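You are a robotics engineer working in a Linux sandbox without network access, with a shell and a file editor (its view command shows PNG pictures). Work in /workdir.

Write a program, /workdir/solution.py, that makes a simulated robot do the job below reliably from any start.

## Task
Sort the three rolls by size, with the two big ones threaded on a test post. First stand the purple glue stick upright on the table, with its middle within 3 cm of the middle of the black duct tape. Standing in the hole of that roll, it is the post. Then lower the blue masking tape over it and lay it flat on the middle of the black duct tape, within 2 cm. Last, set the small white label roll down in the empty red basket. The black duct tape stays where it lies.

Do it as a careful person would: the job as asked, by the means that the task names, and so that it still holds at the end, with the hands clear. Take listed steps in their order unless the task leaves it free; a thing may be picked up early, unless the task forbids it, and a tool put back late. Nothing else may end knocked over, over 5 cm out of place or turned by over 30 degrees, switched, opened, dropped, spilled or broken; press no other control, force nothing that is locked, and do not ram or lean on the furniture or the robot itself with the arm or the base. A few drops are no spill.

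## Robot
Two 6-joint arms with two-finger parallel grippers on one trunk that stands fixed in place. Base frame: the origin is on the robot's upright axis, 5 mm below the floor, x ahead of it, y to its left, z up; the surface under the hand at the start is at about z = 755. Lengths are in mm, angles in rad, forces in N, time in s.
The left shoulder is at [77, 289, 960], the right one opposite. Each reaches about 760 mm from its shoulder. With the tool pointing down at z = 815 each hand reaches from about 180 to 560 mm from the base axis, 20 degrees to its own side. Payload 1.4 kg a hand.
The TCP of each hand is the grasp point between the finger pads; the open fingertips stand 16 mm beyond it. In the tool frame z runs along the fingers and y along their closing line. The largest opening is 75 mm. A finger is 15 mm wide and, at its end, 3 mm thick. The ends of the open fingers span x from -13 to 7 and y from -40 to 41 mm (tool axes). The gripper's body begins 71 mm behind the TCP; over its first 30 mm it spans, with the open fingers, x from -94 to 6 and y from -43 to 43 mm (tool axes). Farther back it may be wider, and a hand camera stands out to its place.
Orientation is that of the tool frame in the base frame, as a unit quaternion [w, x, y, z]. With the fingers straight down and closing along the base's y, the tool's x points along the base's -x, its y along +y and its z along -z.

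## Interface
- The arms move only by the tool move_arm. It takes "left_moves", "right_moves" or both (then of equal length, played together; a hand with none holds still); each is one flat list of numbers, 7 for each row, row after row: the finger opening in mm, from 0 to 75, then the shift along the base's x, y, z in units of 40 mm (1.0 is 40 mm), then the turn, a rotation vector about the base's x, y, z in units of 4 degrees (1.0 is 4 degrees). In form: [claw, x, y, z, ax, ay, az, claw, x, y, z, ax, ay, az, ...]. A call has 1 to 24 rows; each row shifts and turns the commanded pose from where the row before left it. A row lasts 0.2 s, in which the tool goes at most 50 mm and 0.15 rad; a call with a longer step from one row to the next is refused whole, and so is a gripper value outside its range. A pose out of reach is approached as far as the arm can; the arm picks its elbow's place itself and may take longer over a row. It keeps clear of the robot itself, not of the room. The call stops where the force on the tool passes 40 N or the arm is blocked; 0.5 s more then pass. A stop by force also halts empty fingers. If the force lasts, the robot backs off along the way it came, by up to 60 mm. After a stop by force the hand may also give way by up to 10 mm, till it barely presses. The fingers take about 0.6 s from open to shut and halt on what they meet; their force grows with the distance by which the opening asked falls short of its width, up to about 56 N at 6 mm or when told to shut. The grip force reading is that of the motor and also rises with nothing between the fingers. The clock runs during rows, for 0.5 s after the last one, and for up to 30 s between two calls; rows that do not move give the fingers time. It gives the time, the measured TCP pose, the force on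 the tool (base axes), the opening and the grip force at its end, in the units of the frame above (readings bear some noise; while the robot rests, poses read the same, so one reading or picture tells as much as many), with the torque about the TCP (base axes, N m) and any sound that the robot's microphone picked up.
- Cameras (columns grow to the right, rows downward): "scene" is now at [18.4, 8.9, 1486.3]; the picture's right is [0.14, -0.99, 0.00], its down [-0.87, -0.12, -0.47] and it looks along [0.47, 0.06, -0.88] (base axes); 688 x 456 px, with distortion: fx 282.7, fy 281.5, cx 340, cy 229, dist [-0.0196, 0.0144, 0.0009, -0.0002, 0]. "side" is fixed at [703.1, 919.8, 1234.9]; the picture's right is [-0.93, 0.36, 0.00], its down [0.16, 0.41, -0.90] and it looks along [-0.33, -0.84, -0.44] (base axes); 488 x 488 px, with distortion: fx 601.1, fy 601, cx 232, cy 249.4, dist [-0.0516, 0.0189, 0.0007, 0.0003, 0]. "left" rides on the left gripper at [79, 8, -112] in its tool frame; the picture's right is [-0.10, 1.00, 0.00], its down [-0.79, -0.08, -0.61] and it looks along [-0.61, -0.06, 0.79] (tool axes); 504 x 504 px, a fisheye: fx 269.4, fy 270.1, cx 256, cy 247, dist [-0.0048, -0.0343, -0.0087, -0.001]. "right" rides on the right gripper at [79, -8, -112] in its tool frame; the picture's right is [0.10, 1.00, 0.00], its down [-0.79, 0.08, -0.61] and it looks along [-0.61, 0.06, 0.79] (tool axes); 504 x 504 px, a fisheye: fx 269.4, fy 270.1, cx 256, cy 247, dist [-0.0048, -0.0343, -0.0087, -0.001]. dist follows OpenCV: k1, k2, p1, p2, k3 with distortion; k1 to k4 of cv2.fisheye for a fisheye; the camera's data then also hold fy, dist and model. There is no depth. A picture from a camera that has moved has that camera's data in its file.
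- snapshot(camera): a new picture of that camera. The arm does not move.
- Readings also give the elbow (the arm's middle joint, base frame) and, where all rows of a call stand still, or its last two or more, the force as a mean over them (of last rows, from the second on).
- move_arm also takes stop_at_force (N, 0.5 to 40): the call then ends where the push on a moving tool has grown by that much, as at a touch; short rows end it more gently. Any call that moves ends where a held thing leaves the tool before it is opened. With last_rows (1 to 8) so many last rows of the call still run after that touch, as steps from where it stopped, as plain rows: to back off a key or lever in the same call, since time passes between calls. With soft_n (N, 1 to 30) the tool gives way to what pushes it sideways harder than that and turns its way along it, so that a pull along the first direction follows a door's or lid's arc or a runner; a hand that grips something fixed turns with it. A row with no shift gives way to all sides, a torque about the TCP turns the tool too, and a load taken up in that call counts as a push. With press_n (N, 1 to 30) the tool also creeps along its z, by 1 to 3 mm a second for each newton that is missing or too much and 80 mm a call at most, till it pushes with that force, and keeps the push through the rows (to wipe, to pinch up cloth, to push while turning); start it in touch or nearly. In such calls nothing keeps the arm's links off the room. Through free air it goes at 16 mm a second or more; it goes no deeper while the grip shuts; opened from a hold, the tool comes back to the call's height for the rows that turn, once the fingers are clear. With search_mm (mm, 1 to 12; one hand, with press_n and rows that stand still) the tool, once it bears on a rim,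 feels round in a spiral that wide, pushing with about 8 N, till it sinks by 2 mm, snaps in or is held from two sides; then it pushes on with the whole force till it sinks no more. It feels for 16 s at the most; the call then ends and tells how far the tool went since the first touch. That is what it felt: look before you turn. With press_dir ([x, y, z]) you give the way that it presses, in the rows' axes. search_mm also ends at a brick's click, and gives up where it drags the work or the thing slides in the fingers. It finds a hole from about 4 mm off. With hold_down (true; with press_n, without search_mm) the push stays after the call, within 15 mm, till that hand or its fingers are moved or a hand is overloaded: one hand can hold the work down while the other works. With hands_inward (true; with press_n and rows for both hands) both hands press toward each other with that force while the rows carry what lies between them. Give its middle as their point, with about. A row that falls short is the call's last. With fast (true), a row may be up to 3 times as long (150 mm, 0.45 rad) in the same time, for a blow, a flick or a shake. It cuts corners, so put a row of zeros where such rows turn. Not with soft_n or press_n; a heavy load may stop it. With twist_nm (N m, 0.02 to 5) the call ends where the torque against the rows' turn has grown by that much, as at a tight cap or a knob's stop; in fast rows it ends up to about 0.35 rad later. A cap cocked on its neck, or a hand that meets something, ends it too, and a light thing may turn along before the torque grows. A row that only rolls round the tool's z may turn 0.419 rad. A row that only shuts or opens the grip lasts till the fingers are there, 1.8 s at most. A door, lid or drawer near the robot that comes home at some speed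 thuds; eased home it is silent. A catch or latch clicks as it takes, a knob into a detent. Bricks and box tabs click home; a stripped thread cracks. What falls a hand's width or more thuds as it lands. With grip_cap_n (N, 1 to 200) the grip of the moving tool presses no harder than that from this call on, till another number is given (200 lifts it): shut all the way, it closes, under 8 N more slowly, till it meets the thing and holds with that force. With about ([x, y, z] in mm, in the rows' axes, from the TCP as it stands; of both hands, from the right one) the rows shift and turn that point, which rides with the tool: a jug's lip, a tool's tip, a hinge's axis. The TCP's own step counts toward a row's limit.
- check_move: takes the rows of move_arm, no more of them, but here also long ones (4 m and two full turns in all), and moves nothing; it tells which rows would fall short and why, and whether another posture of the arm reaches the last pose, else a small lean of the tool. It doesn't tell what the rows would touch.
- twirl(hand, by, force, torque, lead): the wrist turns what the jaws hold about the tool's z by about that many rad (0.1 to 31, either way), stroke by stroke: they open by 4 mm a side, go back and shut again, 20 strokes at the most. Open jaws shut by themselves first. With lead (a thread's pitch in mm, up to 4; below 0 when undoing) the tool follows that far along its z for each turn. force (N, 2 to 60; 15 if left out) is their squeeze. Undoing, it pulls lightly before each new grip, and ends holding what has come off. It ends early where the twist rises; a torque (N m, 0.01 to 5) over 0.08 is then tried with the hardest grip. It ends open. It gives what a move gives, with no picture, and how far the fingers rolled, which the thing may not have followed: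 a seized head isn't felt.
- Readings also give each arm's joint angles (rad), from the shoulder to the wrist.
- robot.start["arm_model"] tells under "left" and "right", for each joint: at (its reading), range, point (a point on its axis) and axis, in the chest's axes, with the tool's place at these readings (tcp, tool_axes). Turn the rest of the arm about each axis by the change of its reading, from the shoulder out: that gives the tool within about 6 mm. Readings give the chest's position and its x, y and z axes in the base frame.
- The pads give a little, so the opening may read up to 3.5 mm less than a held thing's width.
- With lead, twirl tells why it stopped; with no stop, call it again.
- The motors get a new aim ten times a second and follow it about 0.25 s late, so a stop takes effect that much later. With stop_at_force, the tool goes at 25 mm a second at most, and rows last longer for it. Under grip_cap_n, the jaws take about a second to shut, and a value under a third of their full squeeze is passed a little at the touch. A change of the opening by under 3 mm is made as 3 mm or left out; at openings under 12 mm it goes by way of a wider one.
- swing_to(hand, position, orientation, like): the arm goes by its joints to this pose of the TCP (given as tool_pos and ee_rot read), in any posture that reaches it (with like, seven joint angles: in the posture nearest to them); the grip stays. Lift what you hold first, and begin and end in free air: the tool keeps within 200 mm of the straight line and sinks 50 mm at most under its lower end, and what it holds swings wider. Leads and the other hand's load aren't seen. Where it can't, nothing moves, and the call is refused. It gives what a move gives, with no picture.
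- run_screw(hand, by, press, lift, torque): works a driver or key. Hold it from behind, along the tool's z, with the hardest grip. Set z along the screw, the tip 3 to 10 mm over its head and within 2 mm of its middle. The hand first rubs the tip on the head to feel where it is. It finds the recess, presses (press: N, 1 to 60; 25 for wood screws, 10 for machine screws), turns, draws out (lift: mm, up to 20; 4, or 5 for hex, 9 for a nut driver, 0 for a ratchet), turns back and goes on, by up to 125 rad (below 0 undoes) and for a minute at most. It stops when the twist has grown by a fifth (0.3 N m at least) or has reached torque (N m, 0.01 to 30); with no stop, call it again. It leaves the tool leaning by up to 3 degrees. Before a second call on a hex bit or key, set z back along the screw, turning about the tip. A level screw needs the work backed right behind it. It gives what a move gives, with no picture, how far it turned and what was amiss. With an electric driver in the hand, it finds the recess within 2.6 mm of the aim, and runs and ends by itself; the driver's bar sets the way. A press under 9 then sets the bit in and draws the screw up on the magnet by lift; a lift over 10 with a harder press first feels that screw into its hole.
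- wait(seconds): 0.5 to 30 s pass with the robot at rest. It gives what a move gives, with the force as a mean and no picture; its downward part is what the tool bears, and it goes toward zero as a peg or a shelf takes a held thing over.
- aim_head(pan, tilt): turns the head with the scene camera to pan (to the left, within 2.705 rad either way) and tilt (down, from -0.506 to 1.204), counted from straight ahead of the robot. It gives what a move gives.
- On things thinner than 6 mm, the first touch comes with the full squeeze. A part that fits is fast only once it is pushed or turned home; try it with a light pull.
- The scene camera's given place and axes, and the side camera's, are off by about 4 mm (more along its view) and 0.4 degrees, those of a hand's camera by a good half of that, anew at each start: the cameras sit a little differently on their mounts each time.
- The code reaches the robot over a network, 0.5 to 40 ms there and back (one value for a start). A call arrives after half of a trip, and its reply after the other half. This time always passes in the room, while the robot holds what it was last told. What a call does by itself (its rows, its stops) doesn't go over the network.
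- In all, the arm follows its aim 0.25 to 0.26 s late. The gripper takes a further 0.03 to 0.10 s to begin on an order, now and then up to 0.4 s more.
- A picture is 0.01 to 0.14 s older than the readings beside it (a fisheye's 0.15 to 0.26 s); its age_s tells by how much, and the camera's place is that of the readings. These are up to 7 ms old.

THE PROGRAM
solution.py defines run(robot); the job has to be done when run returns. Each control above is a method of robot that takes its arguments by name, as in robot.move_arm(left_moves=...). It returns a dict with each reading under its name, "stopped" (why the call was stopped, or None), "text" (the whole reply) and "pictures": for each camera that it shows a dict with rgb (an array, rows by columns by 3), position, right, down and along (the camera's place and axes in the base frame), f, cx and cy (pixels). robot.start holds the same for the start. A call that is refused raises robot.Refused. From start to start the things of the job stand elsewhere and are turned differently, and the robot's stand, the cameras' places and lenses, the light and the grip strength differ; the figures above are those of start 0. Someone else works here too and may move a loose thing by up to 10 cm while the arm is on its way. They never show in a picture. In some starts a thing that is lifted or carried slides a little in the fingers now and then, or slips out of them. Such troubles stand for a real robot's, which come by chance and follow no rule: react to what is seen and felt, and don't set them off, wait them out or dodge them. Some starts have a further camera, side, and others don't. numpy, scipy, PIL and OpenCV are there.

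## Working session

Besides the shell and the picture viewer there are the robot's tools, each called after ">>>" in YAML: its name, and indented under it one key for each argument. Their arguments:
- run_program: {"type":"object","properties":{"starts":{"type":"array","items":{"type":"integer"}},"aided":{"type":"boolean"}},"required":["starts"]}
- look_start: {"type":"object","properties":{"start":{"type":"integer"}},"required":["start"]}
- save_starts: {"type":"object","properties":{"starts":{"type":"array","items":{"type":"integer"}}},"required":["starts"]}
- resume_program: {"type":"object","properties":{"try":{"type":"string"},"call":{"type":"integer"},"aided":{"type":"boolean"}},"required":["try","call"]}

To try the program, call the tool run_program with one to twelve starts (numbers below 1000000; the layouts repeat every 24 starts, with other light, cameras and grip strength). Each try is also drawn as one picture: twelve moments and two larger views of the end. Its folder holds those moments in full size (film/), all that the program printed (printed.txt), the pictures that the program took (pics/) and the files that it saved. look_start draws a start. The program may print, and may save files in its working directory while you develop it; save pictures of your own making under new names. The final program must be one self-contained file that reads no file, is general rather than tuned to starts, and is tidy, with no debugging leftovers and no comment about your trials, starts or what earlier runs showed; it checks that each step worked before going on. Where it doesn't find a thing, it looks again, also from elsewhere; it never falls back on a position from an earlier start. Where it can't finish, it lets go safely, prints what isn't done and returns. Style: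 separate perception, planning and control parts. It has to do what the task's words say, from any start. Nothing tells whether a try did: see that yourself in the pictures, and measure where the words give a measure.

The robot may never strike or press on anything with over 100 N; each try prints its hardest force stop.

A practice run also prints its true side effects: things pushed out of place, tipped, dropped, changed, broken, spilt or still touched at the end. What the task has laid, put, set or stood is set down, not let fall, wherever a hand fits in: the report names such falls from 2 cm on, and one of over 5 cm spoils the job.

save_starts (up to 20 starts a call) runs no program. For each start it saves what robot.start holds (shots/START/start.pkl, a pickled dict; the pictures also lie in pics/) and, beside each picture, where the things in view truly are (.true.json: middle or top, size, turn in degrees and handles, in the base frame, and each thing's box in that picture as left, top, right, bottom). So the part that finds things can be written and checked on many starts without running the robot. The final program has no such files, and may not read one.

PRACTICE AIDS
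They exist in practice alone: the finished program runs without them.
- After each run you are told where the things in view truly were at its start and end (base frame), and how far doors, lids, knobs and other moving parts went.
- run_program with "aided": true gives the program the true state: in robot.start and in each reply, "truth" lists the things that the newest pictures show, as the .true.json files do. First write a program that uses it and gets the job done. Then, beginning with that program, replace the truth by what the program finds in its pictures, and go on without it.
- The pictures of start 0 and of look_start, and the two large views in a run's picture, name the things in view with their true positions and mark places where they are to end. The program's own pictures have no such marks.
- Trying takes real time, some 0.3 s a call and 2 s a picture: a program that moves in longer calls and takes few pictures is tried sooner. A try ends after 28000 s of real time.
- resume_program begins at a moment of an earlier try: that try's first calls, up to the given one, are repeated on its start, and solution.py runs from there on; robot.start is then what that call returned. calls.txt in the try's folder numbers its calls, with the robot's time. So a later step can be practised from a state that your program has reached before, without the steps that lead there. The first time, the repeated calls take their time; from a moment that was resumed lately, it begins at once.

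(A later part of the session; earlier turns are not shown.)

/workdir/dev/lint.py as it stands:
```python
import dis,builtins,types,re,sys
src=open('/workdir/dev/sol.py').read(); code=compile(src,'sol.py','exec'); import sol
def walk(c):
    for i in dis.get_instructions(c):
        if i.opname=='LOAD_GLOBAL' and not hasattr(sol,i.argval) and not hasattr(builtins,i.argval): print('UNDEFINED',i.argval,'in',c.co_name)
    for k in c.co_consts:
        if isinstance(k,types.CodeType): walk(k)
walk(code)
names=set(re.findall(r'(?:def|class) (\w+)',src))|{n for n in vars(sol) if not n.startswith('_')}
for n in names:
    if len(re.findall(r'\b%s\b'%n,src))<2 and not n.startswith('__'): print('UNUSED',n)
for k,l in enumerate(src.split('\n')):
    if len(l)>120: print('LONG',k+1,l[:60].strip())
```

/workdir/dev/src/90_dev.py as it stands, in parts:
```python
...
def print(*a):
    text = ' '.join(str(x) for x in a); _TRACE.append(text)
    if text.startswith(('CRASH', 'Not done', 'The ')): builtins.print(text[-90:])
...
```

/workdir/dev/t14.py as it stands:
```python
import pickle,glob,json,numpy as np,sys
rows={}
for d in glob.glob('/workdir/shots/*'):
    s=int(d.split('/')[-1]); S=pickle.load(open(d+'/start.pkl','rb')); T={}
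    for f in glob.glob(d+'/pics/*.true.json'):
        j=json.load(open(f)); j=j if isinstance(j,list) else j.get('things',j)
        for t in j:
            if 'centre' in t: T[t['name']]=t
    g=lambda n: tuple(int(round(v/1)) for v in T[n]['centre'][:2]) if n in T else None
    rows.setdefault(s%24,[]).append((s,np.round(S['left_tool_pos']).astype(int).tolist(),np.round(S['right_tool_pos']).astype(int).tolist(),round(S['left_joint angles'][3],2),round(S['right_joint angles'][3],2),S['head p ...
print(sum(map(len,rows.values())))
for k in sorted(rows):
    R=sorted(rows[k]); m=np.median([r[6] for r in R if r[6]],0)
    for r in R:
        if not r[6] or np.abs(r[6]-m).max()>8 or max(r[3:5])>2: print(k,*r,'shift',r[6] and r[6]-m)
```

```bash
cd /workdir/dev && sed -i 's/if not r\[6\] or np.abs(r\[6\]-m).max()>8 or max(r\[3:5\])>2: print.*/if not r[8] or np.abs(r[8]-m).max()>8 or max(r[3:5])>2.3: print(k,r[0],r[1],*r[3:])/; s/m=np.median(\[r\[6\] for r in R if r\[6\]\],0)/m=np.median([r[8] for r in R if r[8]],0)/' t14.py && python3 t14.py; df -h /workdir | tail -1
```

```text
340
2 74 [304, 134, 966] 1.63 1.7 [0.134, 1.066] (630, -156) None (592, -24) (364, -100) (370, 257)
2 170 [314, 113, 973] 1.51 1.53 [-0.213, 1.103] (630, -156) None (592, -24) (364, -100) (370, 257)
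2 338 [306, 137, 1018] 1.4 1.52 [-0.005, 0.998] (630, -156) None (592, -24) (364, -100) (370, 257)
2 362 [351, 182, 965] 1.51 1.67 [0.272, 1.086] (630, -156) (761, 236) (592, -24) (364, -100) (370, 257)
5 29 [249, 311, 879] 2.85 2.85 [0.771, 1.201] (530, 145) (346, 508) (447, 183) (332, -23) (197, 160)
8 2408 [303, 136, 1011] 1.44 1.54 [0.286, 1.07] (366, -205) (598, 314) (516, -41) (345, 20) (245, 150)
18 66 [322, 276, 968] 1.73 1.32 [0.546, 1.098] (454, -38) (595, 496) (469, 106) (258, 135) (299, 352)
18 114 [296, 303, 972] 1.83 1.26 [0.583, 0.972] (454, -38) (595, 496) (469, 106) (258, 135) (299, 352)
18 138 [294, 298, 970] 1.84 1.74 [0.559, 1.047] (454, -38) (595, 496) (469, 106) (258, 135) (299, 352)
18 162 [315, 370, 968] 1.73 1.76 [0.337, 0.935] (454, -38) (595, 496) (469, 106) (258, 135) (299, 352)
18 378 [353, 305, 970] 1.58 1.35 [0.658, 0.953] (454, -38) (595, 496) (469, 106) (258, 135) (299, 352)
18 426 [286, 314, 970] 1.87 1.75 [0.506, 0.998] (454, -38) (595, 496) (469, 106) (258, 135) (299, 352)
/dev/vda        252G  8.4G   73G  11% /
```

```bash
cd /workdir/dev && cat build.sh && ./build.sh final && wc ../solution.py && grep -n -i "truth\|pickle\|open(\|debug\|trial\|todo" ../solution.py; awk 'length>120' ../solution.py; md5sum ../solution.py; cp ../solution.py final_v1.py
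```

```text
#!/bin/bash
# concatenate the parts; "dev" also appends the logging tail
cd /workdir/dev; cat src/[0-8]*.py > sol.py
if [ "$1" = dev ]; then cat sol.py src/90_dev.py $2 > ../solution.py; elif [ "$1" = final ]; then cp sol.py ../solution.py; fi
python3 lint.py
 1621  9674 78597 ../solution.py
73766abdc950a3db0735ca75894bdddb  ../solution.py
```

>>> run_program:
  starts: [20,21,22,23,5001,5010,5017,5018,5021,5023,5030,5032]

```text
start 20: the program ran to its end; ended at 145 s after 130 calls; force stops 0; side effects: none; picture: runs/040_start20/film.png
truly, at the start (base frame, mm): glue stick middle [473.0, -103.0, 785.0], turned -92.0 degrees; sorting table top [537.0, -68.0, 743.0], turned -92.0 degrees; masking tape middle [270.0, -138.0, 756.0], turned 64.0 degrees; duct tape middle [476.0, -253.0, 767.0], turned -92.0 degrees; spare label roll middle [319.0, 161.0, 771.0], turned -103.0 degrees; spare basket top [681.0, 129.0, 747.0], turned 169.0 degrees; glue stick cap middle [473.0, -103.0, 823.0], turned -92.0 degrees; left drawer of the table middle [375.0, 239.0, 648.0], slid to 0.0 (shut 0.0, open 310.0)
truly, at the end (base frame, mm): glue stick middle [474.0, -255.0, 785.0], turned -121.0 degrees; sorting table top [537.0, -68.0, 743.0], turned -92.0 degrees; masking tape middle [476.0, -250.0, 804.0], turned 65.0 degrees; duct tape middle [476.0, -253.0, 767.0], turned -92.0 degrees; spare label roll middle [582.0, 177.0, 775.0], turned -117.0 degrees; spare basket top [681.0, 129.0, 747.0], turned 169.0 degrees; glue stick cap middle [474.0, -255.0, 823.0], turned -121.0 degrees; left drawer of the table middle [375.0, 239.0, 648.0], slid to 0.0 (shut 0.0, open 310.0)
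truly, parts that move: left drawer of the table slides from 0 (shut) to 310 (open) mm: 0 at the start, 0 to 0 on the way, 0 at the end
Setback: the label roll is not where it was.
The job is done.

start 21: the program ran to its end; ended at 131 s after 123 calls; force stops 0; side effects: none; picture: runs/040_start21/film.png
truly, at the start (base frame, mm): glue stick middle [407.0, 92.0, 788.0], turned -83.0 degrees; sorting table top [487.0, -53.0, 746.0], turned -83.0 degrees; masking tape middle [316.0, 69.0, 758.0], turned 13.0 degrees; duct tape middle [358.0, -60.0, 770.0], turned -83.0 degrees; spare label roll middle [222.0, 354.0, 774.0], turned -62.0 degrees; spare basket top [598.0, 411.0, 750.0], turned -114.0 degrees; glue stick cap middle [407.0, 92.0, 826.0], turned -83.0 degrees; spare basket middle [598.0, 411.0, 806.0], turned -114.0 degrees
truly, at the end (base frame, mm): glue stick middle [355.0, -57.0, 788.0], turned -99.0 degrees; sorting table top [487.0, -53.0, 746.0], turned -83.0 degrees; masking tape middle [358.0, -63.0, 806.0], turned -49.0 degrees; duct tape middle [358.0, -60.0, 770.0], turned -83.0 degrees; spare label roll middle [538.0, 385.0, 778.0], turned -153.0 degrees; spare basket top [598.0, 411.0, 750.0], turned -114.0 degrees; spare basket middle [598.0, 411.0, 806.0], turned -114.0 degrees; glue stick cap middle [355.0, -57.0, 826.0], turned -99.0 degrees
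The job is done.

start 22: the program ran to its end; ended at 139 s after 125 calls; force stops 0; side effects: none; picture: runs/040_start22/film.png
truly, at the start (base frame, mm): glue stick middle [468.0, -34.0, 801.0], turned -94.0 degrees; sorting table top [527.0, -98.0, 758.0], turned -94.0 degrees; masking tape middle [271.0, -49.0, 771.0], turned 9.0 degrees; duct tape middle [487.0, -195.0, 782.0], turned -94.0 degrees; spare label roll middle [240.0, 248.0, 786.0], turned -65.0 degrees; spare basket top [593.0, 294.0, 762.0], turned 3.0 degrees; glue stick cap middle [468.0, -34.0, 839.0], turned -94.0 degrees; left drawer of the table middle [371.0, 212.0, 664.0], slid to 0.0 (shut 0.0, open 310.0); spare basket middle [593.0, 294.0, 818.0], turned 3.0 degrees
truly, at the end (base frame, mm): glue stick middle [488.0, -196.0, 801.0], turned -108.0 degrees; sorting table top [527.0, -98.0, 758.0], turned -94.0 degrees; masking tape middle [488.0, -198.0, 819.0], turned -39.0 degrees; duct tape middle [487.0, -195.0, 782.0], turned -94.0 degrees; spare label roll middle [502.0, 328.0, 790.0], turned -166.0 degrees; spare basket top [593.0, 294.0, 762.0], turned 3.0 degrees; glue stick cap middle [488.0, -196.0, 839.0], turned -108.0 degrees; spare basket middle [593.0, 294.0, 818.0], turned 3.0 degrees; left drawer of the table middle [371.0, 212.0, 664.0], slid to 0.0 (shut 0.0, open 310.0)
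truly, parts that move: left drawer of the table slides from 0 (shut) to 310 (open) mm: 0 at the start, 0 to 0 on the way, 0 at the end
The job is done.

start 23: the program ran to its end; ended at 209 s after 204 calls; force stops 0; side effects: none; picture: runs/040_start23/film.png
truly, at the start (base frame, mm): glue stick middle [541.0, -47.0, 791.0], turned -86.0 degrees; sorting table top [650.0, -60.0, 749.0], turned -86.0 degrees; masking tape middle [360.0, -164.0, 761.0], turned -17.0 degrees; duct tape middle [510.0, -209.0, 773.0], turned -86.0 degrees; spare label roll middle [315.0, 202.0, 777.0], turned -40.0 degrees; spare basket top [663.0, 263.0, 753.0], turned 173.0 degrees; glue stick cap middle [541.0, -47.0, 829.0], turned -86.0 degrees; left drawer of the table middle [456.0, 228.0, 654.0], slid to 0.0 (shut 0.0, open 310.0); spare basket middle [663.0, 263.0, 809.0], turned 173.0 degrees; right drawer of the table middle [496.0, -371.0, 654.0], slid to 0.0 (shut 0.0, open 310.0)
truly, at the end (base frame, mm): glue stick middle [512.0, -210.0, 791.0], turned -102.0 degrees; sorting table top [650.0, -60.0, 749.0], turned -86.0 degrees; masking tape middle [509.0, -207.0, 809.0], turned 6.0 degrees; duct tape middle [510.0, -209.0, 773.0], turned -86.0 degrees; spare label roll middle [668.0, 269.0, 781.0], turned 49.0 degrees; spare basket top [663.0, 263.0, 753.0], turned 173.0 degrees; glue stick cap middle [512.0, -210.0, 829.0], turned -102.0 degrees; right drawer of the table middle [496.0, -371.0, 654.0], slid to 0.0 (shut 0.0, open 310.0)
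truly, parts that move: left drawer of the table slides from 0 (shut) to 310 (open) mm: 0 at the start, 0 to 0 on the way, 0 at the end; right drawer of the table slides from 0 (shut) to 310 (open) mm: 0 at the start, 0 to 0 on the way, 0 at the end
Setback: the masking tape slid to the fingertips.
Setback: the masking tape slipped out of the fingers.
The job is done.

start 5001: the program ran to its end; ended at 153 s after 136 calls; force stops 0; side effects: none; picture: runs/040_start5001/film.png
truly, at the start (base frame, mm): glue stick middle [448.0, -177.0, 799.0], turned -96.0 degrees; sorting table top [516.0, -123.0, 757.0], turned -96.0 degrees; masking tape middle [267.0, -146.0, 769.0], turned 97.0 degrees; duct tape middle [508.0, -295.0, 781.0], turned -96.0 degrees; spare label roll middle [260.0, 111.0, 785.0], turned 34.0 degrees; spare basket top [563.0, 162.0, 761.0], turned -72.0 degrees; glue stick cap middle [448.0, -177.0, 837.0], turned -96.0 degrees; left drawer of the table middle [371.0, 192.0, 662.0], slid to 0.0 (shut 0.0, open 310.0); spare basket middle [563.0, 162.0, 817.0], turned -72.0 degrees
truly, at the end (base frame, mm): glue stick middle [508.0, -297.0, 799.0], turned -111.0 degrees; sorting table top [516.0, -123.0, 757.0], turned -96.0 degrees; masking tape middle [509.0, -293.0, 817.0], turned 176.0 degrees; duct tape middle [508.0, -295.0, 781.0], turned -96.0 degrees; spare label roll middle [611.0, 74.0, 789.0], turned -28.0 degrees; spare basket top [563.0, 162.0, 761.0], turned -72.0 degrees; glue stick cap middle [508.0, -297.0, 837.0], turned -111.0 degrees; left drawer of the table middle [371.0, 192.0, 662.0], slid to 0.0 (shut 0.0, open 310.0); spare basket middle [563.0, 162.0, 817.0], turned -72.0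 degrees
truly, parts that move: left drawer of the table slides from 0 (shut) to 310 (open) mm: 0 at the start, 0 to 0 on the way, 0 at the end
Setback: the label roll is not where it was.
The job is done.

start 5010: the program ran to its end; ended at 145 s after 132 calls; force stops 0; side effects: none; picture: runs/040_start5010/film.png
truly, at the start (base frame, mm): glue stick middle [419.0, 106.0, 783.0], turned -90.0 degrees; sorting table top [482.0, -49.0, 741.0], turned -90.0 degrees; masking tape middle [208.0, 135.0, 753.0], turned -160.0 degrees; duct tape middle [404.0, -39.0, 765.0], turned -90.0 degrees; spare label roll middle [249.0, 352.0, 769.0], turned 8.0 degrees; spare basket top [545.0, 496.0, 745.0], turned -1.0 degrees; glue stick cap middle [419.0, 106.0, 821.0], turned -90.0 degrees; spare basket middle [545.0, 496.0, 801.0], turned -1.0 degrees
truly, at the end (base frame, mm): glue stick middle [405.0, -41.0, 783.0], turned -105.0 degrees; sorting table top [482.0, -49.0, 741.0], turned -90.0 degrees; masking tape middle [408.0, -36.0, 801.0], turned -70.0 degrees; duct tape middle [404.0, -39.0, 765.0], turned -90.0 degrees; spare label roll middle [470.0, 538.0, 773.0], turned 8.0 degrees; spare basket top [545.0, 496.0, 745.0], turned -1.0 degrees; spare basket middle [545.0, 496.0, 801.0], turned -1.0 degrees
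Setback: the label roll is not where it was.
The job is done.

start 5017: the program ran to its end; ended at 141 s after 134 calls; force stops 0; side effects: none; picture: runs/040_start5017/film.png
truly, at the start (base frame, mm): glue stick middle [505.0, -25.0, 786.0], turned -95.0 degrees; sorting table top [555.0, -158.0, 744.0], turned -95.0 degrees; masking tape middle [290.0, -114.0, 757.0], turned 132.0 degrees; duct tape middle [451.0, -129.0, 768.0], turned -95.0 degrees; spare label roll middle [288.0, 279.0, 772.0], turned -136.0 degrees; spare basket top [685.0, 246.0, 748.0], turned 162.0 degrees; glue stick cap middle [505.0, -25.0, 824.0], turned -95.0 degrees; left drawer of the table middle [410.0, 157.0, 649.0], slid to 0.0 (shut 0.0, open 310.0)
truly, at the end (base frame, mm): glue stick middle [452.0, -129.0, 786.0], turned -110.0 degrees; sorting table top [555.0, -158.0, 744.0], turned -95.0 degrees; masking tape middle [453.0, -130.0, 805.0], turned 73.0 degrees; duct tape middle [451.0, -129.0, 768.0], turned -95.0 degrees; spare label roll middle [680.0, 197.0, 776.0], turned -58.0 degrees; spare basket top [685.0, 246.0, 748.0], turned 162.0 degrees; glue stick cap middle [452.0, -129.0, 824.0], turned -110.0 degrees
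truly, parts that move: left drawer of the table slides from 0 (shut) to 310 (open) mm: 0 at the start, 0 to 0 on the way, 0 at the end
The job is done.

start 5018: the program ran to its end; ended at 136 s after 130 calls; force stops 0; side effects: none; picture: runs/040_start5018/film.png
truly, at the start (base frame, mm): glue stick middle [539.0, -71.0, 782.0], turned -93.0 degrees; sorting table top [604.0, -29.0, 740.0], turned -93.0 degrees; masking tape middle [311.0, -148.0, 753.0], turned 34.0 degrees; duct tape middle [577.0, -203.0, 764.0], turned -93.0 degrees; spare label roll middle [317.0, 210.0, 768.0], turned -137.0 degrees; glue stick cap middle [539.0, -71.0, 820.0], turned -93.0 degrees; left drawer of the table middle [446.0, 280.0, 645.0], slid to 0.0 (shut 0.0, open 310.0); right drawer of the table middle [414.0, -319.0, 645.0], slid to 0.0 (shut 0.0, open 310.0); spare basket middle [709.0, 188.0, 800.0], turned -72.0 degrees
truly, at the end (base frame, mm): glue stick middle [582.0, -205.0, 782.0], turned -108.0 degrees; sorting table top [604.0, -29.0, 740.0], turned -93.0 degrees; masking tape middle [580.0, -200.0, 801.0], turned -11.0 degrees; duct tape middle [577.0, -203.0, 764.0], turned -93.0 degrees; spare label roll middle [607.0, 257.0, 772.0], turned -63.0 degrees; spare basket top [709.0, 188.0, 744.0], turned -72.0 degrees; right drawer of the table middle [414.0, -319.0, 645.0], slid to 0.0 (shut 0.0, open 310.0); left drawer of the table middle [446.0, 280.0, 645.0], slid to 0.0 (shut 0.0, open 310.0); glue stick cap middle [582.0, -205.0, 820.0], turned -108.0 degrees
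truly, parts that move: left drawer of the table slides from 0 (shut) to 310 (open) mm: 0 at the start, 0 to 0 on the way, 0 at the end; right drawer of the table slides from 0 (shut) to 310 (open) mm: 0 at the start, 0 to 0 on the way, 0 at the end
The job is done.

start 5021: the program ran to its end; ended at 148 s after 132 calls; force stops 0; side effects: none; picture: runs/040_start5021/film.png
truly, at the start (base frame, mm): glue stick middle [445.0, -187.0, 801.0], turned -96.0 degrees; sorting table top [513.0, -140.0, 758.0], turned -96.0 degrees; masking tape middle [219.0, -251.0, 771.0], turned -163.0 degrees; duct tape middle [477.0, -272.0, 782.0], turned -96.0 degrees; spare label roll middle [252.0, -26.0, 786.0], turned -59.0 degrees; spare basket top [599.0, 113.0, 762.0], turned -68.0 degrees; glue stick cap middle [445.0, -187.0, 839.0], turned -96.0 degrees; spare basket middle [599.0, 113.0, 818.0], turned -68.0 degrees
truly, at the end (base frame, mm): glue stick middle [477.0, -272.0, 801.0], turned -51.0 degrees; sorting table top [513.0, -140.0, 758.0], turned -96.0 degrees; masking tape middle [483.0, -272.0, 819.0], turned -38.0 degrees; duct tape middle [477.0, -272.0, 782.0], turned -96.0 degrees; spare label roll middle [607.0, 79.0, 790.0], turned -13.0 degrees; spare basket top [599.0, 113.0, 762.0], turned -68.0 degrees; glue stick cap middle [477.0, -272.0, 839.0], turned -51.0 degrees
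The job is done.

start 5023: the program ran to its end; ended at 133 s after 126 calls; force stops 0; side effects: none; picture: runs/040_start5023/film.png
truly, at the start (base frame, mm): glue stick middle [592.0, -20.0, 801.0], turned -87.0 degrees; sorting table top [522.0, -44.0, 759.0], turned -87.0 degrees; masking tape middle [306.0, 55.0, 771.0], turned -172.0 degrees; duct tape middle [435.0, -125.0, 783.0], turned -87.0 degrees; spare label roll middle [423.0, 276.0, 787.0], turned 171.0 degrees; spare basket top [683.0, 304.0, 763.0], turned 93.0 degrees; glue stick cap middle [592.0, -20.0, 839.0], turned -87.0 degrees; spare basket middle [683.0, 304.0, 819.0], turned 93.0 degrees
truly, at the end (base frame, mm): glue stick middle [440.0, -125.0, 801.0], turned -87.0 degrees; sorting table top [522.0, -44.0, 759.0], turned -87.0 degrees; masking tape middle [435.0, -126.0, 819.0], turned -170.0 degrees; duct tape middle [435.0, -125.0, 783.0], turned -87.0 degrees; spare label roll middle [612.0, 292.0, 791.0], turned 171.0 degrees; spare basket top [683.0, 304.0, 763.0], turned 93.0 degrees; glue stick cap middle [440.0, -125.0, 839.0], turned -87.0 degrees
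The job is done.

start 5030: the program ran to its end; ended at 148 s after 128 calls; force stops 0; side effects: none; picture: runs/040_start5030/film.png
truly, at the start (base frame, mm): glue stick middle [430.0, 2.0, 794.0], turned -86.0 degrees; sorting table top [568.0, -10.0, 752.0], turned -86.0 degrees; masking tape middle [236.0, 64.0, 764.0], turned -89.0 degrees; duct tape middle [254.0, -109.0, 776.0], turned -86.0 degrees; spare label roll middle [246.0, 256.0, 780.0], turned -59.0 degrees; spare basket top [581.0, 348.0, 756.0], turned -143.0 degrees; glue stick cap middle [430.0, 2.0, 832.0], turned -86.0 degrees; spare basket middle [581.0, 348.0, 812.0], turned -143.0 degrees; right drawer of the table middle [413.0, -320.0, 657.0], slid to 0.0 (shut 0.0, open 310.0)
truly, at the end (base frame, mm): glue stick middle [255.0, -110.0, 794.0], turned -116.0 degrees; sorting table top [568.0, -10.0, 752.0], turned -86.0 degrees; masking tape middle [257.0, -105.0, 812.0], turned -119.0 degrees; duct tape middle [254.0, -109.0, 776.0], turned -86.0 degrees; spare label roll middle [468.0, 330.0, 784.0], turned 1.0 degrees; spare basket top [581.0, 348.0, 756.0], turned -143.0 degrees; glue stick cap middle [255.0, -110.0, 832.0], turned -116.0 degrees; right drawer of the table middle [413.0, -320.0, 657.0], slid to 0.0 (shut 0.0, open 310.0); spare basket middle [581.0, 348.0, 812.0], turned -143.0 degrees
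truly, parts that move: right drawer of the table slides from 0 (shut) to 310 (open) mm: 0 at the start, 0 to 0 on the way, 0 at the end
Setback: the label roll is not where it was.
The job is done.

start 5032: the program ran to its end; ended at 164 s after 154 calls; force stops 0; side effects: none; picture: runs/040_start5032/film.png
truly, at the start (base frame, mm): glue stick middle [510.0, -135.0, 785.0], turned -85.0 degrees; sorting table top [568.0, -85.0, 743.0], turned -85.0 degrees; masking tape middle [366.0, -138.0, 756.0], turned -70.0 degrees; duct tape middle [431.0, -286.0, 767.0], turned -85.0 degrees; spare label roll middle [323.0, 10.0, 771.0], turned 117.0 degrees; spare basket top [650.0, 178.0, 747.0], turned -160.0 degrees; glue stick cap middle [510.0, -135.0, 823.0], turned -85.0 degrees; right drawer of the table middle [422.0, -400.0, 648.0], slid to 0.0 (shut 0.0, open 310.0); spare basket middle [650.0, 178.0, 803.0], turned -160.0 degrees
truly, at the end (base frame, mm): glue stick middle [434.0, -287.0, 785.0], turned -99.0 degrees; sorting table top [568.0, -85.0, 743.0], turned -85.0 degrees; masking tape middle [433.0, -283.0, 804.0], turned -144.0 degrees; duct tape middle [431.0, -286.0, 767.0], turned -85.0 degrees; spare label roll middle [603.0, 96.0, 775.0], turned 147.0 degrees; spare basket top [650.0, 178.0, 747.0], turned -160.0 degrees; glue stick cap middle [434.0, -287.0, 823.0], turned -99.0 degrees; right drawer of the table middle [422.0, -400.0, 648.0], slid to 0.0 (shut 0.0, open 310.0)
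truly, parts that move: right drawer of the table slides from 0 (shut) to 310 (open) mm: 0 at the start, 0 to 0 on the way, 0 at the end
Setback: the label roll is not where it was.
The job is done.
```

View /workdir/runs/040_start23/film.png

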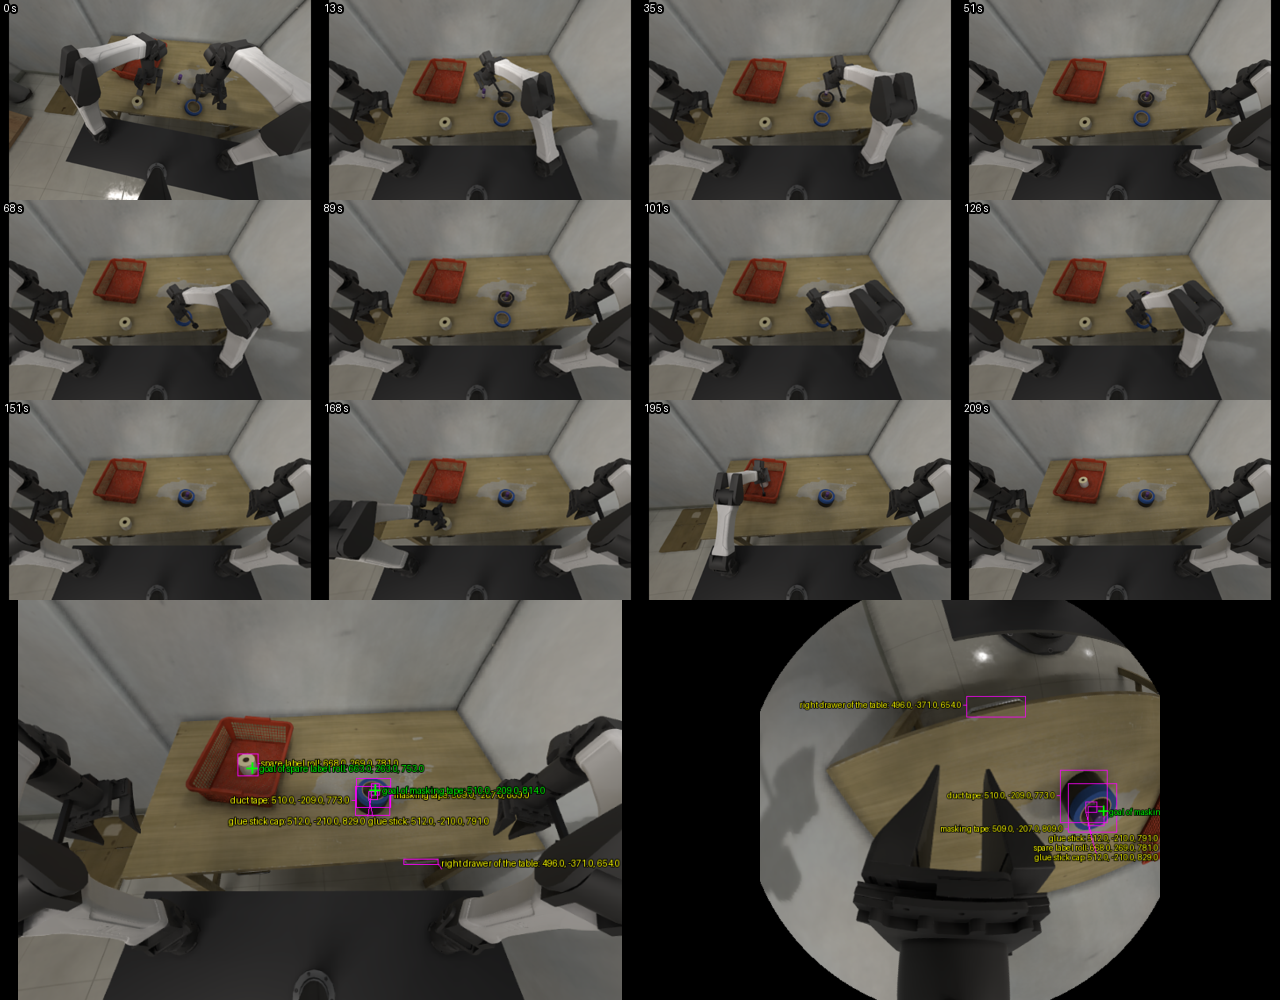

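```bash
cd /workdir/runs && ls 040_start23 040_start23/film; ls 040_start23/pics | tail -4; cd ../dev && python3 - <<'E'
import numpy as np
# start: stick, masking, duct (end), duct (start), label, basket floor, basket turn
R={20:((474,-255,785),(476,-250,804),(476,-253,767),(476,-253),(582,177,775),(681,129,747),169),
21:((355,-57,788),(358,-63,806),(358,-60,770),(358,-60),(538,385,778),(598,411,750),-114),
22:((488,-196,801),(488,-198,819),(487,-195,782),(487,-195),(502,328,790),(593,294,762),3),
23:((512,-210,791),(509,-207,809),(510,-209,773),(510,-209),(668,269,781),(663,263,753),173),
5001:((508,-297,799),(509,-293,817),(508,-295,781),(508,-295),(611,74,789),(563,162,761),-72),
5010:((405,-41,783),(408,-36,801),(404,-39,765),(404,-39),(470,538,773),(545,496,745),-1),
5017:((452,-129,786),(453,-130,805),(451,-129,768),(451,-129),(680,197,776),(685,246,748),162),
5018:((582,-205,782),(580,-200,801),(577,-203,764),(577,-203),(607,257,772),(709,188,744),-72),
5021:((477,-272,801),(483,-272,819),(477,-272,782),(477,-272),(607,79,790),(599,113,762),-68),
5023:((440,-125,801),(435,-126,819),(435,-125,783),(435,-125),(612,292,791),(683,304,763),93),
5030:((255,-110,794),(257,-105,812),(254,-109,776),(254,-109),(468,330,784),(581,348,756),-143),
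5032:((434,-287,785),(433,-283,804),(431,-286,767),(431,-286),(603,96,775),(650,178,747),-160)}
for s,(g,m,d,d0,l,b,a) in R.items():
    g,m,d,l,b=map(np.array,(g,m,d,l,b)); z=complex(*(l-b)[:2])*np.exp(-1j*np.radians(a))
    print(s,'stick %.1f dz %d | tape %.1f dz %d | duct moved %.0f | label in basket (%.0f, %.0f) of (166,127), dz %d'%(np.hypot(*(g-d)[:2]),g[2]-d[2],np.hypot(*(m-d)[:2]),m[2]-d[2],np.hypot(*(d[:2]-d0)),z.real,z.imag,l[2]-b[2]))
E
```

```text
040_start23:
calls.txt
film
film.png
pics
printed.txt
solution.py

040_start23/film:
00_0s.png
01_13s.png
02_35s.png
03_51s.png
04_68s.png
05_89s.png
06_101s.png
07_126s.png
08_151s.png
09_168s.png
10_195s.png
11_209s.png
228_left.json
228_left.png
232_scene.json
232_scene.png
20 stick 2.8 dz 18 | tape 3.0 dz 37 | duct moved 0 | label in basket (106, -28) of (166,127), dz 28
21 stick 4.2 dz 18 | tape 3.0 dz 36 | duct moved 0 | label in basket (48, -44) of (166,127), dz 28
22 stick 1.4 dz 19 | tape 3.2 dz 37 | duct moved 0 | label in basket (-89, 39) of (166,127), dz 28
23 stick 2.2 dz 18 | tape 2.2 dz 36 | duct moved 0 | label in basket (-4, -7) of (166,127), dz 28
5001 stick 2.0 dz 18 | tape 2.2 dz 36 | duct moved 0 | label in basket (99, 18) of (166,127), dz 28
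5010 stick 2.2 dz 18 | tape 5.0 dz 36 | duct moved 0 | label in basket (-76, 41) of (166,127), dz 28
5017 stick 1.0 dz 18 | tape 2.2 dz 37 | duct moved 0 | label in basket (-10, 48) of (166,127), dz 28
5018 stick 5.4 dz 18 | tape 4.2 dz 37 | duct moved 0 | label in basket (-97, -76) of (166,127), dz 28
5021 stick 0.0 dz 19 | tape 6.0 dz 37 | duct moved 0 | label in basket (35, -5) of (166,127), dz 28
5023 stick 5.0 dz 18 | tape 1.0 dz 36 | duct moved 0 | label in basket (-8, 72) of (166,127), dz 28
5030 stick 1.4 dz 18 | tape 5.0 dz 36 | duct moved 0 | label in basket (101, -54) of (166,127), dz 28
5032 stick 3.2 dz 18 | tape 3.6 dz 37 | duct moved 0 | label in basket (72, 61) of (166,127), dz 28
```

>>> run_program:
  starts: [6020,6021,6022,6023,6000,6003,6004,6006,6008,6010,6017,6019]

```text
start 6020: the program ran to its end; ended at 131 s after 124 calls; force stops 0; side effects: none; picture: runs/041_start6020/film.png
truly, at the start (base frame, mm): glue stick middle [473.0, -103.0, 790.0], turned -92.0 degrees; sorting table top [537.0, -69.0, 748.0], turned -92.0 degrees; masking tape middle [270.0, -139.0, 760.0], turned 64.0 degrees; duct tape middle [476.0, -253.0, 772.0], turned -92.0 degrees; spare label roll middle [319.0, 161.0, 776.0], turned -103.0 degrees; spare basket top [681.0, 129.0, 752.0], turned 169.0 degrees; glue stick cap middle [473.0, -103.0, 828.0], turned -92.0 degrees; spare basket middle [681.0, 129.0, 808.0], turned 169.0 degrees
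truly, at the end (base frame, mm): glue stick middle [476.0, -253.0, 790.0], turned -122.0 degrees; sorting table top [537.0, -69.0, 748.0], turned -92.0 degrees; masking tape middle [478.0, -254.0, 808.0], turned 4.0 degrees; duct tape middle [476.0, -253.0, 772.0], turned -92.0 degrees; spare label roll middle [572.0, 178.0, 780.0], turned -52.0 degrees; spare basket top [681.0, 129.0, 752.0], turned 169.0 degrees; glue stick cap middle [476.0, -253.0, 828.0], turned -122.0 degrees
The job is done.

start 6021: the program ran to its end; ended at 133 s after 119 calls; force stops 0; side effects: none; picture: runs/041_start6021/film.png
truly, at the start (base frame, mm): glue stick middle [407.0, 92.0, 793.0], turned -83.0 degrees; sorting table top [487.0, -53.0, 751.0], turned -83.0 degrees; masking tape middle [316.0, 69.0, 763.0], turned 13.0 degrees; duct tape middle [358.0, -60.0, 775.0], turned -83.0 degrees; spare label roll middle [222.0, 354.0, 779.0], turned -62.0 degrees; glue stick cap middle [407.0, 92.0, 831.0], turned -83.0 degrees; spare basket middle [598.0, 411.0, 811.0], turned -114.0 degrees
truly, at the end (base frame, mm): glue stick middle [359.0, -59.0, 793.0], turned -102.0 degrees; sorting table top [487.0, -53.0, 751.0], turned -83.0 degrees; masking tape middle [356.0, -62.0, 811.0], turned 15.0 degrees; duct tape middle [358.0, -60.0, 775.0], turned -83.0 degrees; spare label roll middle [523.0, 383.0, 783.0], turned -153.0 degrees; spare basket top [598.0, 411.0, 755.0], turned -114.0 degrees; spare basket middle [598.0, 411.0, 811.0], turned -114.0 degrees; glue stick cap middle [359.0, -59.0, 831.0], turned -102.0 degrees
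The job is done.

start 6022: the program ran to its end; ended at 135 s after 134 calls; force stops 0; side effects: none; picture: runs/041_start6022/film.png
truly, at the start (base frame, mm): glue stick middle [468.0, -34.0, 792.0], turned -94.0 degrees; sorting table top [527.0, -98.0, 750.0], turned -94.0 degrees; masking tape middle [271.0, -49.0, 763.0], turned 9.0 degrees; duct tape middle [487.0, -195.0, 774.0], turned -94.0 degrees; spare label roll middle [240.0, 248.0, 778.0], turned -65.0 degrees; spare basket top [593.0, 294.0, 754.0], turned 3.0 degrees; glue stick cap middle [468.0, -34.0, 830.0], turned -94.0 degrees; spare basket middle [593.0, 294.0, 810.0], turned 3.0 degrees
truly, at the end (base frame, mm): glue stick middle [490.0, -196.0, 792.0], turned -108.0 degrees; sorting table top [527.0, -98.0, 750.0], turned -94.0 degrees; masking tape middle [487.0, -194.0, 811.0], turned 102.0 degrees; duct tape middle [487.0, -195.0, 774.0], turned -94.0 degrees; spare label roll middle [507.0, 322.0, 782.0], turned -141.0 degrees; spare basket top [593.0, 294.0, 754.0], turned 3.0 degrees; glue stick cap middle [490.0, -196.0, 830.0], turned -108.0 degrees; spare basket middle [593.0, 294.0, 810.0], turned 3.0 degrees
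The job is done.

start 6023: the program ran to its end; ended at 142 s after 133 calls; force stops 0; side effects: none; picture: runs/041_start6023/film.png
truly, at the start (base frame, mm): glue stick middle [541.0, -47.0, 793.0], turned -86.0 degrees; sorting table top [650.0, -60.0, 751.0], turned -86.0 degrees; masking tape middle [360.0, -164.0, 764.0], turned -17.0 degrees; duct tape middle [510.0, -209.0, 775.0], turned -86.0 degrees; spare label roll middle [315.0, 202.0, 779.0], turned -40.0 degrees; spare basket top [663.0, 263.0, 755.0], turned 173.0 degrees; glue stick cap middle [541.0, -47.0, 831.0], turned -86.0 degrees; left drawer of the table middle [456.0, 228.0, 656.0], slid to 0.0 (shut 0.0, open 310.0); spare basket middle [663.0, 263.0, 811.0], turned 173.0 degrees
truly, at the end (base frame, mm): glue stick middle [515.0, -209.0, 793.0], turned -101.0 degrees; sorting table top [650.0, -60.0, 751.0], turned -86.0 degrees; masking tape middle [507.0, -207.0, 812.0], turned 29.0 degrees; duct tape middle [510.0, -209.0, 775.0], turned -86.0 degrees; spare label roll middle [695.0, 254.0, 783.0], turned 19.0 degrees; spare basket top [663.0, 263.0, 755.0], turned 173.0 degrees; glue stick cap middle [515.0, -209.0, 831.0], turned -101.0 degrees; right drawer of the table middle [496.0, -371.0, 656.0], slid to 0.0 (shut 0.0, open 310.0)
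truly, parts that move: left drawer of the table slides from 0 (shut) to 310 (open) mm: 0 at the start, 0 to 0 on the way, 0 at the end; right drawer of the table slides from 0 (shut) to 310 (open) mm: 0 at the start, 0 to 0 on the way, 0 at the end
The job is done.

start 6000: the program ran to its end; ended at 132 s after 125 calls; force stops 0; side effects: none; picture: runs/041_start6000/film.png
truly, at the start (base frame, mm): glue stick middle [447.0, -84.0, 787.0], turned -97.0 degrees; sorting table top [500.0, -172.0, 745.0], turned -97.0 degrees; masking tape middle [262.0, -34.0, 757.0], turned 69.0 degrees; duct tape middle [334.0, -188.0, 769.0], turned -97.0 degrees; spare label roll middle [298.0, 167.0, 773.0], turned -117.0 degrees; spare basket top [634.0, 264.0, 749.0], turned -156.0 degrees; glue stick cap middle [447.0, -84.0, 825.0], turned -97.0 degrees; left drawer of the table middle [361.0, 147.0, 650.0], slid to 0.0 (shut 0.0, open 310.0); spare basket middle [634.0, 264.0, 805.0], turned -156.0 degrees
truly, at the end (base frame, mm): glue stick middle [335.0, -187.0, 787.0], turned -112.0 degrees; sorting table top [500.0, -172.0, 745.0], turned -97.0 degrees; masking tape middle [330.0, -192.0, 805.0], turned 54.0 degrees; duct tape middle [334.0, -188.0, 769.0], turned -97.0 degrees; spare label roll middle [622.0, 259.0, 777.0], turned -56.0 degrees; spare basket top [634.0, 264.0, 749.0], turned -156.0 degrees; glue stick cap middle [335.0, -187.0, 825.0], turned -112.0 degrees
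truly, parts that move: left drawer of the table slides from 0 (shut) to 310 (open) mm: 0 at the start, 0 to 0 on the way, 0 at the end
The job is done.

start 6003: the program ran to its end; ended at 142 s after 135 calls; force stops 0; side effects: none; picture: runs/041_start6003/film.png
truly, at the start (base frame, mm): glue stick middle [445.0, -18.0, 798.0], turned -91.0 degrees; sorting table top [506.0, -97.0, 756.0], turned -91.0 degrees; masking tape middle [285.0, -22.0, 769.0], turned -49.0 degrees; duct tape middle [515.0, -124.0, 780.0], turned -91.0 degrees; spare label roll middle [260.0, 229.0, 784.0], turned -127.0 degrees; glue stick cap middle [445.0, -18.0, 836.0], turned -91.0 degrees; left drawer of the table middle [338.0, 207.0, 661.0], slid to 0.0 (shut 0.0, open 310.0); spare basket middle [652.0, 258.0, 816.0], turned 113.0 degrees
truly, at the end (base frame, mm): glue stick middle [515.0, -125.0, 798.0], turned -106.0 degrees; sorting table top [506.0, -97.0, 756.0], turned -91.0 degrees; masking tape middle [512.0, -123.0, 817.0], turned 29.0 degrees; duct tape middle [515.0, -124.0, 780.0], turned -91.0 degrees; spare label roll middle [647.0, 230.0, 788.0], turned -81.0 degrees; spare basket top [652.0, 258.0, 760.0], turned 113.0 degrees; left drawer of the table middle [338.0, 207.0, 661.0], slid to 0.0 (shut 0.0, open 310.0); glue stick cap middle [515.0, -125.0, 836.0], turned -106.0 degrees
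truly, parts that move: left drawer of the table slides from 0 (shut) to 310 (open) mm: 0 at the start, 0 to 0 on the way, 0 at the end
The job is done.

start 6004: the program ran to its end; ended at 133 s after 130 calls; force stops 0; side effects: none; picture: runs/041_start6004/film.png
truly, at the start (base frame, mm): glue stick middle [433.0, -185.0, 800.0], turned -95.0 degrees; sorting table top [501.0, -125.0, 758.0], turned -95.0 degrees; masking tape middle [239.0, -283.0, 771.0], turned 81.0 degrees; duct tape middle [373.0, -272.0, 782.0], turned -95.0 degrees; spare label roll middle [276.0, 109.0, 786.0], turned -83.0 degrees; glue stick cap middle [433.0, -185.0, 838.0], turned -95.0 degrees; spare basket middle [556.0, 162.0, 818.0], turned -10.0 degrees
truly, at the end (base frame, mm): glue stick middle [374.0, -272.0, 800.0], turned -111.0 degrees; sorting table top [501.0, -125.0, 758.0], turned -95.0 degrees; masking tape middle [371.0, -269.0, 819.0], turned 145.0 degrees; duct tape middle [373.0, -272.0, 782.0], turned -95.0 degrees; spare label roll middle [616.0, 159.0, 790.0], turned -23.0 degrees; spare basket top [556.0, 162.0, 762.0], turned -10.0 degrees; glue stick cap middle [374.0, -272.0, 838.0], turned -111.0 degrees
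The job is done.

start 6006: the program ran to its end; ended at 143 s after 134 calls; force stops 0; side effects: none; picture: runs/041_start6006/film.png
truly, at the start (base frame, mm): glue stick middle [483.0, -135.0, 794.0], turned -96.0 degrees; sorting table top [550.0, -99.0, 752.0], turned -96.0 degrees; masking tape middle [269.0, -106.0, 765.0], turned -124.0 degrees; duct tape middle [565.0, -244.0, 776.0], turned -96.0 degrees; spare label roll middle [374.0, 167.0, 780.0], turned 107.0 degrees; spare basket top [689.0, 67.0, 756.0], turned -95.0 degrees; glue stick cap middle [483.0, -135.0, 832.0], turned -96.0 degrees; left drawer of the table middle [406.0, 217.0, 657.0], slid to 0.0 (shut 0.0, open 310.0); spare basket middle [689.0, 67.0, 812.0], turned -95.0 degrees
truly, at the end (base frame, mm): glue stick middle [569.0, -244.0, 794.0], turned -125.0 degrees; sorting table top [550.0, -99.0, 752.0], turned -96.0 degrees; masking tape middle [564.0, -243.0, 813.0], turned 146.0 degrees; duct tape middle [565.0, -244.0, 776.0], turned -96.0 degrees; spare label roll middle [619.0, 161.0, 784.0], turned 122.0 degrees; spare basket top [689.0, 67.0, 756.0], turned -95.0 degrees; glue stick cap middle [569.0, -244.0, 832.0], turned -125.0 degrees; left drawer of the table middle [406.0, 217.0, 657.0], slid to 0.0 (shut 0.0, open 310.0)
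truly, parts that move: left drawer of the table slides from 0 (shut) to 310 (open) mm: 0 at the start, 0 to 0 on the way, 0 at the end
The job is done.

start 6008: the program ran to its end; ended at 139 s after 128 calls; force stops 0; side effects: none; picture: runs/041_start6008/film.png
truly, at the start (base frame, mm): glue stick middle [563.0, -94.0, 789.0], turned -93.0 degrees; sorting table top [619.0, -202.0, 747.0], turned -93.0 degrees; masking tape middle [392.0, -33.0, 759.0], turned 88.0 degrees; duct tape middle [413.0, -258.0, 771.0], turned -93.0 degrees; spare label roll middle [292.0, 97.0, 775.0], turned 147.0 degrees; spare basket top [645.0, 262.0, 751.0], turned -28.0 degrees; glue stick cap middle [563.0, -94.0, 827.0], turned -93.0 degrees; left drawer of the table middle [462.0, 108.0, 652.0], slid to 0.0 (shut 0.0, open 310.0); spare basket middle [645.0, 262.0, 807.0], turned -28.0 degrees; right drawer of the table middle [427.0, -491.0, 652.0], slid to 0.0 (shut 0.0, open 310.0)
truly, at the end (base frame, mm): glue stick middle [417.0, -258.0, 789.0], turned -109.0 degrees; sorting table top [619.0, -202.0, 747.0], turned -93.0 degrees; masking tape middle [412.0, -254.0, 807.0], turned 118.0 degrees; duct tape middle [413.0, -258.0, 771.0], turned -93.0 degrees; spare label roll middle [674.0, 217.0, 779.0], turned -152.0 degrees; spare basket top [645.0, 262.0, 751.0], turned -28.0 degrees; glue stick cap middle [417.0, -258.0, 827.0], turned -109.0 degrees; right drawer of the table middle [427.0, -491.0, 652.0], slid to 0.0 (shut 0.0, open 310.0)
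truly, parts that move: left drawer of the table slides from 0 (shut) to 310 (open) mm: 0 at the start, 0 to 0 on the way, 0 at the end; right drawer of the table slides from 0 (shut) to 310 (open) mm: 0 at the start, 0 to 0 on the way, 0 at the end
The job is done.

start 6010: the program ran to its end; ended at 148 s after 138 calls; force stops 0; side effects: none; picture: runs/041_start6010/film.png
truly, at the start (base frame, mm): glue stick middle [466.0, 42.0, 787.0], turned -95.0 degrees; sorting table top [513.0, -145.0, 745.0], turned -95.0 degrees; masking tape middle [259.0, 77.0, 758.0], turned -136.0 degrees; duct tape middle [329.0, -172.0, 769.0], turned -95.0 degrees; spare label roll middle [309.0, 360.0, 773.0], turned 67.0 degrees; spare basket top [592.0, 416.0, 749.0], turned 179.0 degrees; glue stick cap middle [466.0, 42.0, 825.0], turned -95.0 degrees; spare basket middle [592.0, 416.0, 805.0], turned 179.0 degrees
truly, at the end (base frame, mm): glue stick middle [331.0, -174.0, 787.0], turned -125.0 degrees; sorting table top [513.0, -145.0, 745.0], turned -95.0 degrees; masking tape middle [330.0, -168.0, 806.0], turned -92.0 degrees; duct tape middle [329.0, -172.0, 769.0], turned -95.0 degrees; spare label roll middle [545.0, 457.0, 777.0], turned 51.0 degrees; spare basket top [592.0, 416.0, 749.0], turned 179.0 degrees; glue stick cap middle [331.0, -174.0, 825.0], turned -125.0 degrees; spare basket middle [592.0, 416.0, 805.0], turned 179.0 degrees
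Setback: the label roll is not where it was.
The job is done.

start 6017: the program ran to its end; ended at 140 s after 126 calls; force stops 0; side effects: none; picture: runs/041_start6017/film.png
truly, at the start (base frame, mm): glue stick middle [445.0, 63.0, 795.0], turned -96.0 degrees; sorting table top [490.0, -126.0, 752.0], turned -96.0 degrees; masking tape middle [253.0, -46.0, 765.0], turned -98.0 degrees; duct tape middle [392.0, -81.0, 776.0], turned -96.0 degrees; spare label roll middle [329.0, 275.0, 780.0], turned -88.0 degrees; spare basket top [650.0, 352.0, 756.0], turned 138.0 degrees; glue stick cap middle [445.0, 63.0, 833.0], turned -96.0 degrees; spare basket middle [650.0, 352.0, 812.0], turned 138.0 degrees
truly, at the end (base frame, mm): glue stick middle [395.0, -84.0, 795.0], turned -110.0 degrees; sorting table top [490.0, -126.0, 752.0], turned -96.0 degrees; masking tape middle [390.0, -75.0, 813.0], turned -20.0 degrees; duct tape middle [392.0, -81.0, 776.0], turned -96.0 degrees; spare label roll middle [644.0, 459.0, 784.0], turned 0.0 degrees; spare basket top [650.0, 352.0, 756.0], turned 138.0 degrees; glue stick cap middle [395.0, -84.0, 833.0], turned -110.0 degrees; spare basket middle [650.0, 352.0, 812.0], turned 138.0 degrees
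The job is done.

start 6019: the program ran to its end; ended at 144 s after 130 calls; force stops 0; side effects: none; picture: runs/041_start6019/film.png
truly, at the start (base frame, mm): glue stick middle [548.0, 2.0, 793.0], turned -86.0 degrees; sorting table top [573.0, -16.0, 751.0], turned -86.0 degrees; masking tape middle [344.0, -74.0, 763.0], turned 54.0 degrees; duct tape middle [541.0, -101.0, 775.0], turned -86.0 degrees; spare label roll middle [326.0, 278.0, 779.0], turned -65.0 degrees; spare basket top [582.0, 301.0, 755.0], turned -81.0 degrees; spare basket middle [582.0, 301.0, 811.0], turned -81.0 degrees; glue stick cap middle [548.0, 2.0, 831.0], turned -86.0 degrees
truly, at the end (base frame, mm): glue stick middle [543.0, -104.0, 793.0], turned -115.0 degrees; sorting table top [573.0, -16.0, 751.0], turned -86.0 degrees; masking tape middle [545.0, -95.0, 811.0], turned 23.0 degrees; duct tape middle [541.0, -101.0, 775.0], turned -86.0 degrees; spare label roll middle [547.0, 277.0, 783.0], turned -49.0 degrees; spare basket top [582.0, 301.0, 755.0], turned -81.0 degrees; right drawer of the table middle [421.0, -328.0, 656.0], slid to 0.0 (shut 0.0, open 310.0); spare basket middle [582.0, 301.0, 811.0], turned -81.0 degrees
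truly, parts that move: right drawer of the table slides from 0 (shut) to 310 (open) mm: 0 at the start, 0 to 0 on the way, 0 at the end
The job is done.
```

```bash
cd /workdir/dev && python3 - <<'E'
import numpy as np,glob,cv2
R={6020:((476,-253,790),(478,-254,808),(476,-253,772),(572,178,780),(681,129,752),169),
6021:((359,-59,793),(356,-62,811),(358,-60,775),(523,383,783),(598,411,755),-114),
6022:((490,-196,792),(487,-194,811),(487,-195,774),(507,322,782),(593,294,754),3),
6023:((515,-209,793),(507,-207,812),(510,-209,775),(695,254,783),(663,263,755),173),
6000:((335,-187,787),(330,-192,805),(334,-188,769),(622,259,777),(634,264,749),-156),
6003:((515,-125,798),(512,-123,817),(515,-124,780),(647,230,788),(652,258,760),113),
6004:((374,-272,800),(371,-269,819),(373,-272,782),(616,159,790),(556,162,762),-10),
6006:((569,-244,794),(564,-243,813),(565,-244,776),(619,161,784),(689,67,756),-95),
6008:((417,-258,789),(412,-254,807),(413,-258,771),(674,217,779),(645,262,751),-28),
6010:((331,-174,787),(330,-168,806),(329,-172,769),(545,457,777),(592,416,749),179),
6017:((395,-84,795),(390,-75,813),(392,-81,776),(644,459,784),(650,352,756),138),
6019:((543,-104,793),(545,-95,811),(541,-101,775),(547,277,783),(582,301,755),-81)}
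for s,(g,m,d,l,b,a) in R.items():
    g,m,d,l,b=map(np.array,(g,m,d,l,b)); z=complex(*(l-b)[:2])*np.exp(-1j*np.radians(a))
    print(s,'stick %.1f dz %d | tape %.1f dz %d | label (%.0f, %.0f) dz %d'%(np.hypot(*(g-d)[:2]),g[2]-d[2],np.hypot(*(m-d)[:2]),m[2]-d[2],z.real,z.imag,l[2]-b[2]))
ims=[]
for d in sorted(glob.glob('../runs/04[01]_*')):
    im=cv2.imread(sorted(glob.glob(d+'/pics/*scene.png'))[-1])[85:325,140:480]; im=(255*(im/255.)**.7).astype(np.uint8)
    im=cv2.resize(im,(255,180),interpolation=cv2.INTER_AREA); cv2.putText(im,d.split('start')[1],(3,175),0,.45,(0,255,255),1); ims.append(im)
cv2.imwrite('ends.png',np.vstack([np.hstack(ims[i:i+6]) for i in range(0,24,6)]))
E
grep -h Setback ../runs/04[01]_*/printed.txt | sort | uniq -c; md5sum ../solution.py ../runs/040_start20/solution.py ../runs/041_start6019/solution.py
```

```text
6020 stick 0.0 dz 18 | tape 2.2 dz 36 | label (116, -27) dz 28
6021 stick 1.4 dz 18 | tape 2.8 dz 36 | label (56, -57) dz 28
6022 stick 3.2 dz 18 | tape 1.0 dz 37 | label (-84, 32) dz 28
6023 stick 5.0 dz 18 | tape 3.6 dz 37 | label (-33, 5) dz 28
6000 stick 1.4 dz 18 | tape 5.7 dz 36 | label (13, -0) dz 28
6003 stick 1.0 dz 18 | tape 3.2 dz 37 | label (-24, 16) dz 28
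6004 stick 1.0 dz 18 | tape 3.6 dz 37 | label (60, 7) dz 28
6006 stick 4.0 dz 18 | tape 1.4 dz 37 | label (-88, -78) dz 28
6008 stick 4.0 dz 18 | tape 4.1 dz 36 | label (47, -26) dz 28
6010 stick 2.8 dz 18 | tape 4.1 dz 37 | label (48, -40) dz 28
6017 stick 4.2 dz 19 | tape 6.3 dz 37 | label (76, -76) dz 28
6019 stick 3.6 dz 18 | tape 7.2 dz 36 | label (18, -38) dz 28
      6 Setback: the label roll is not where it was.
      1 Setback: the masking tape slid to the fingertips.
      1 Setback: the masking tape slipped out of the fingers.
73766abdc950a3db0735ca75894bdddb  ../solution.py
73766abdc950a3db0735ca75894bdddb  ../runs/040_start20/solution.py
73766abdc950a3db0735ca75894bdddb  ../runs/041_start6019/solution.py
```

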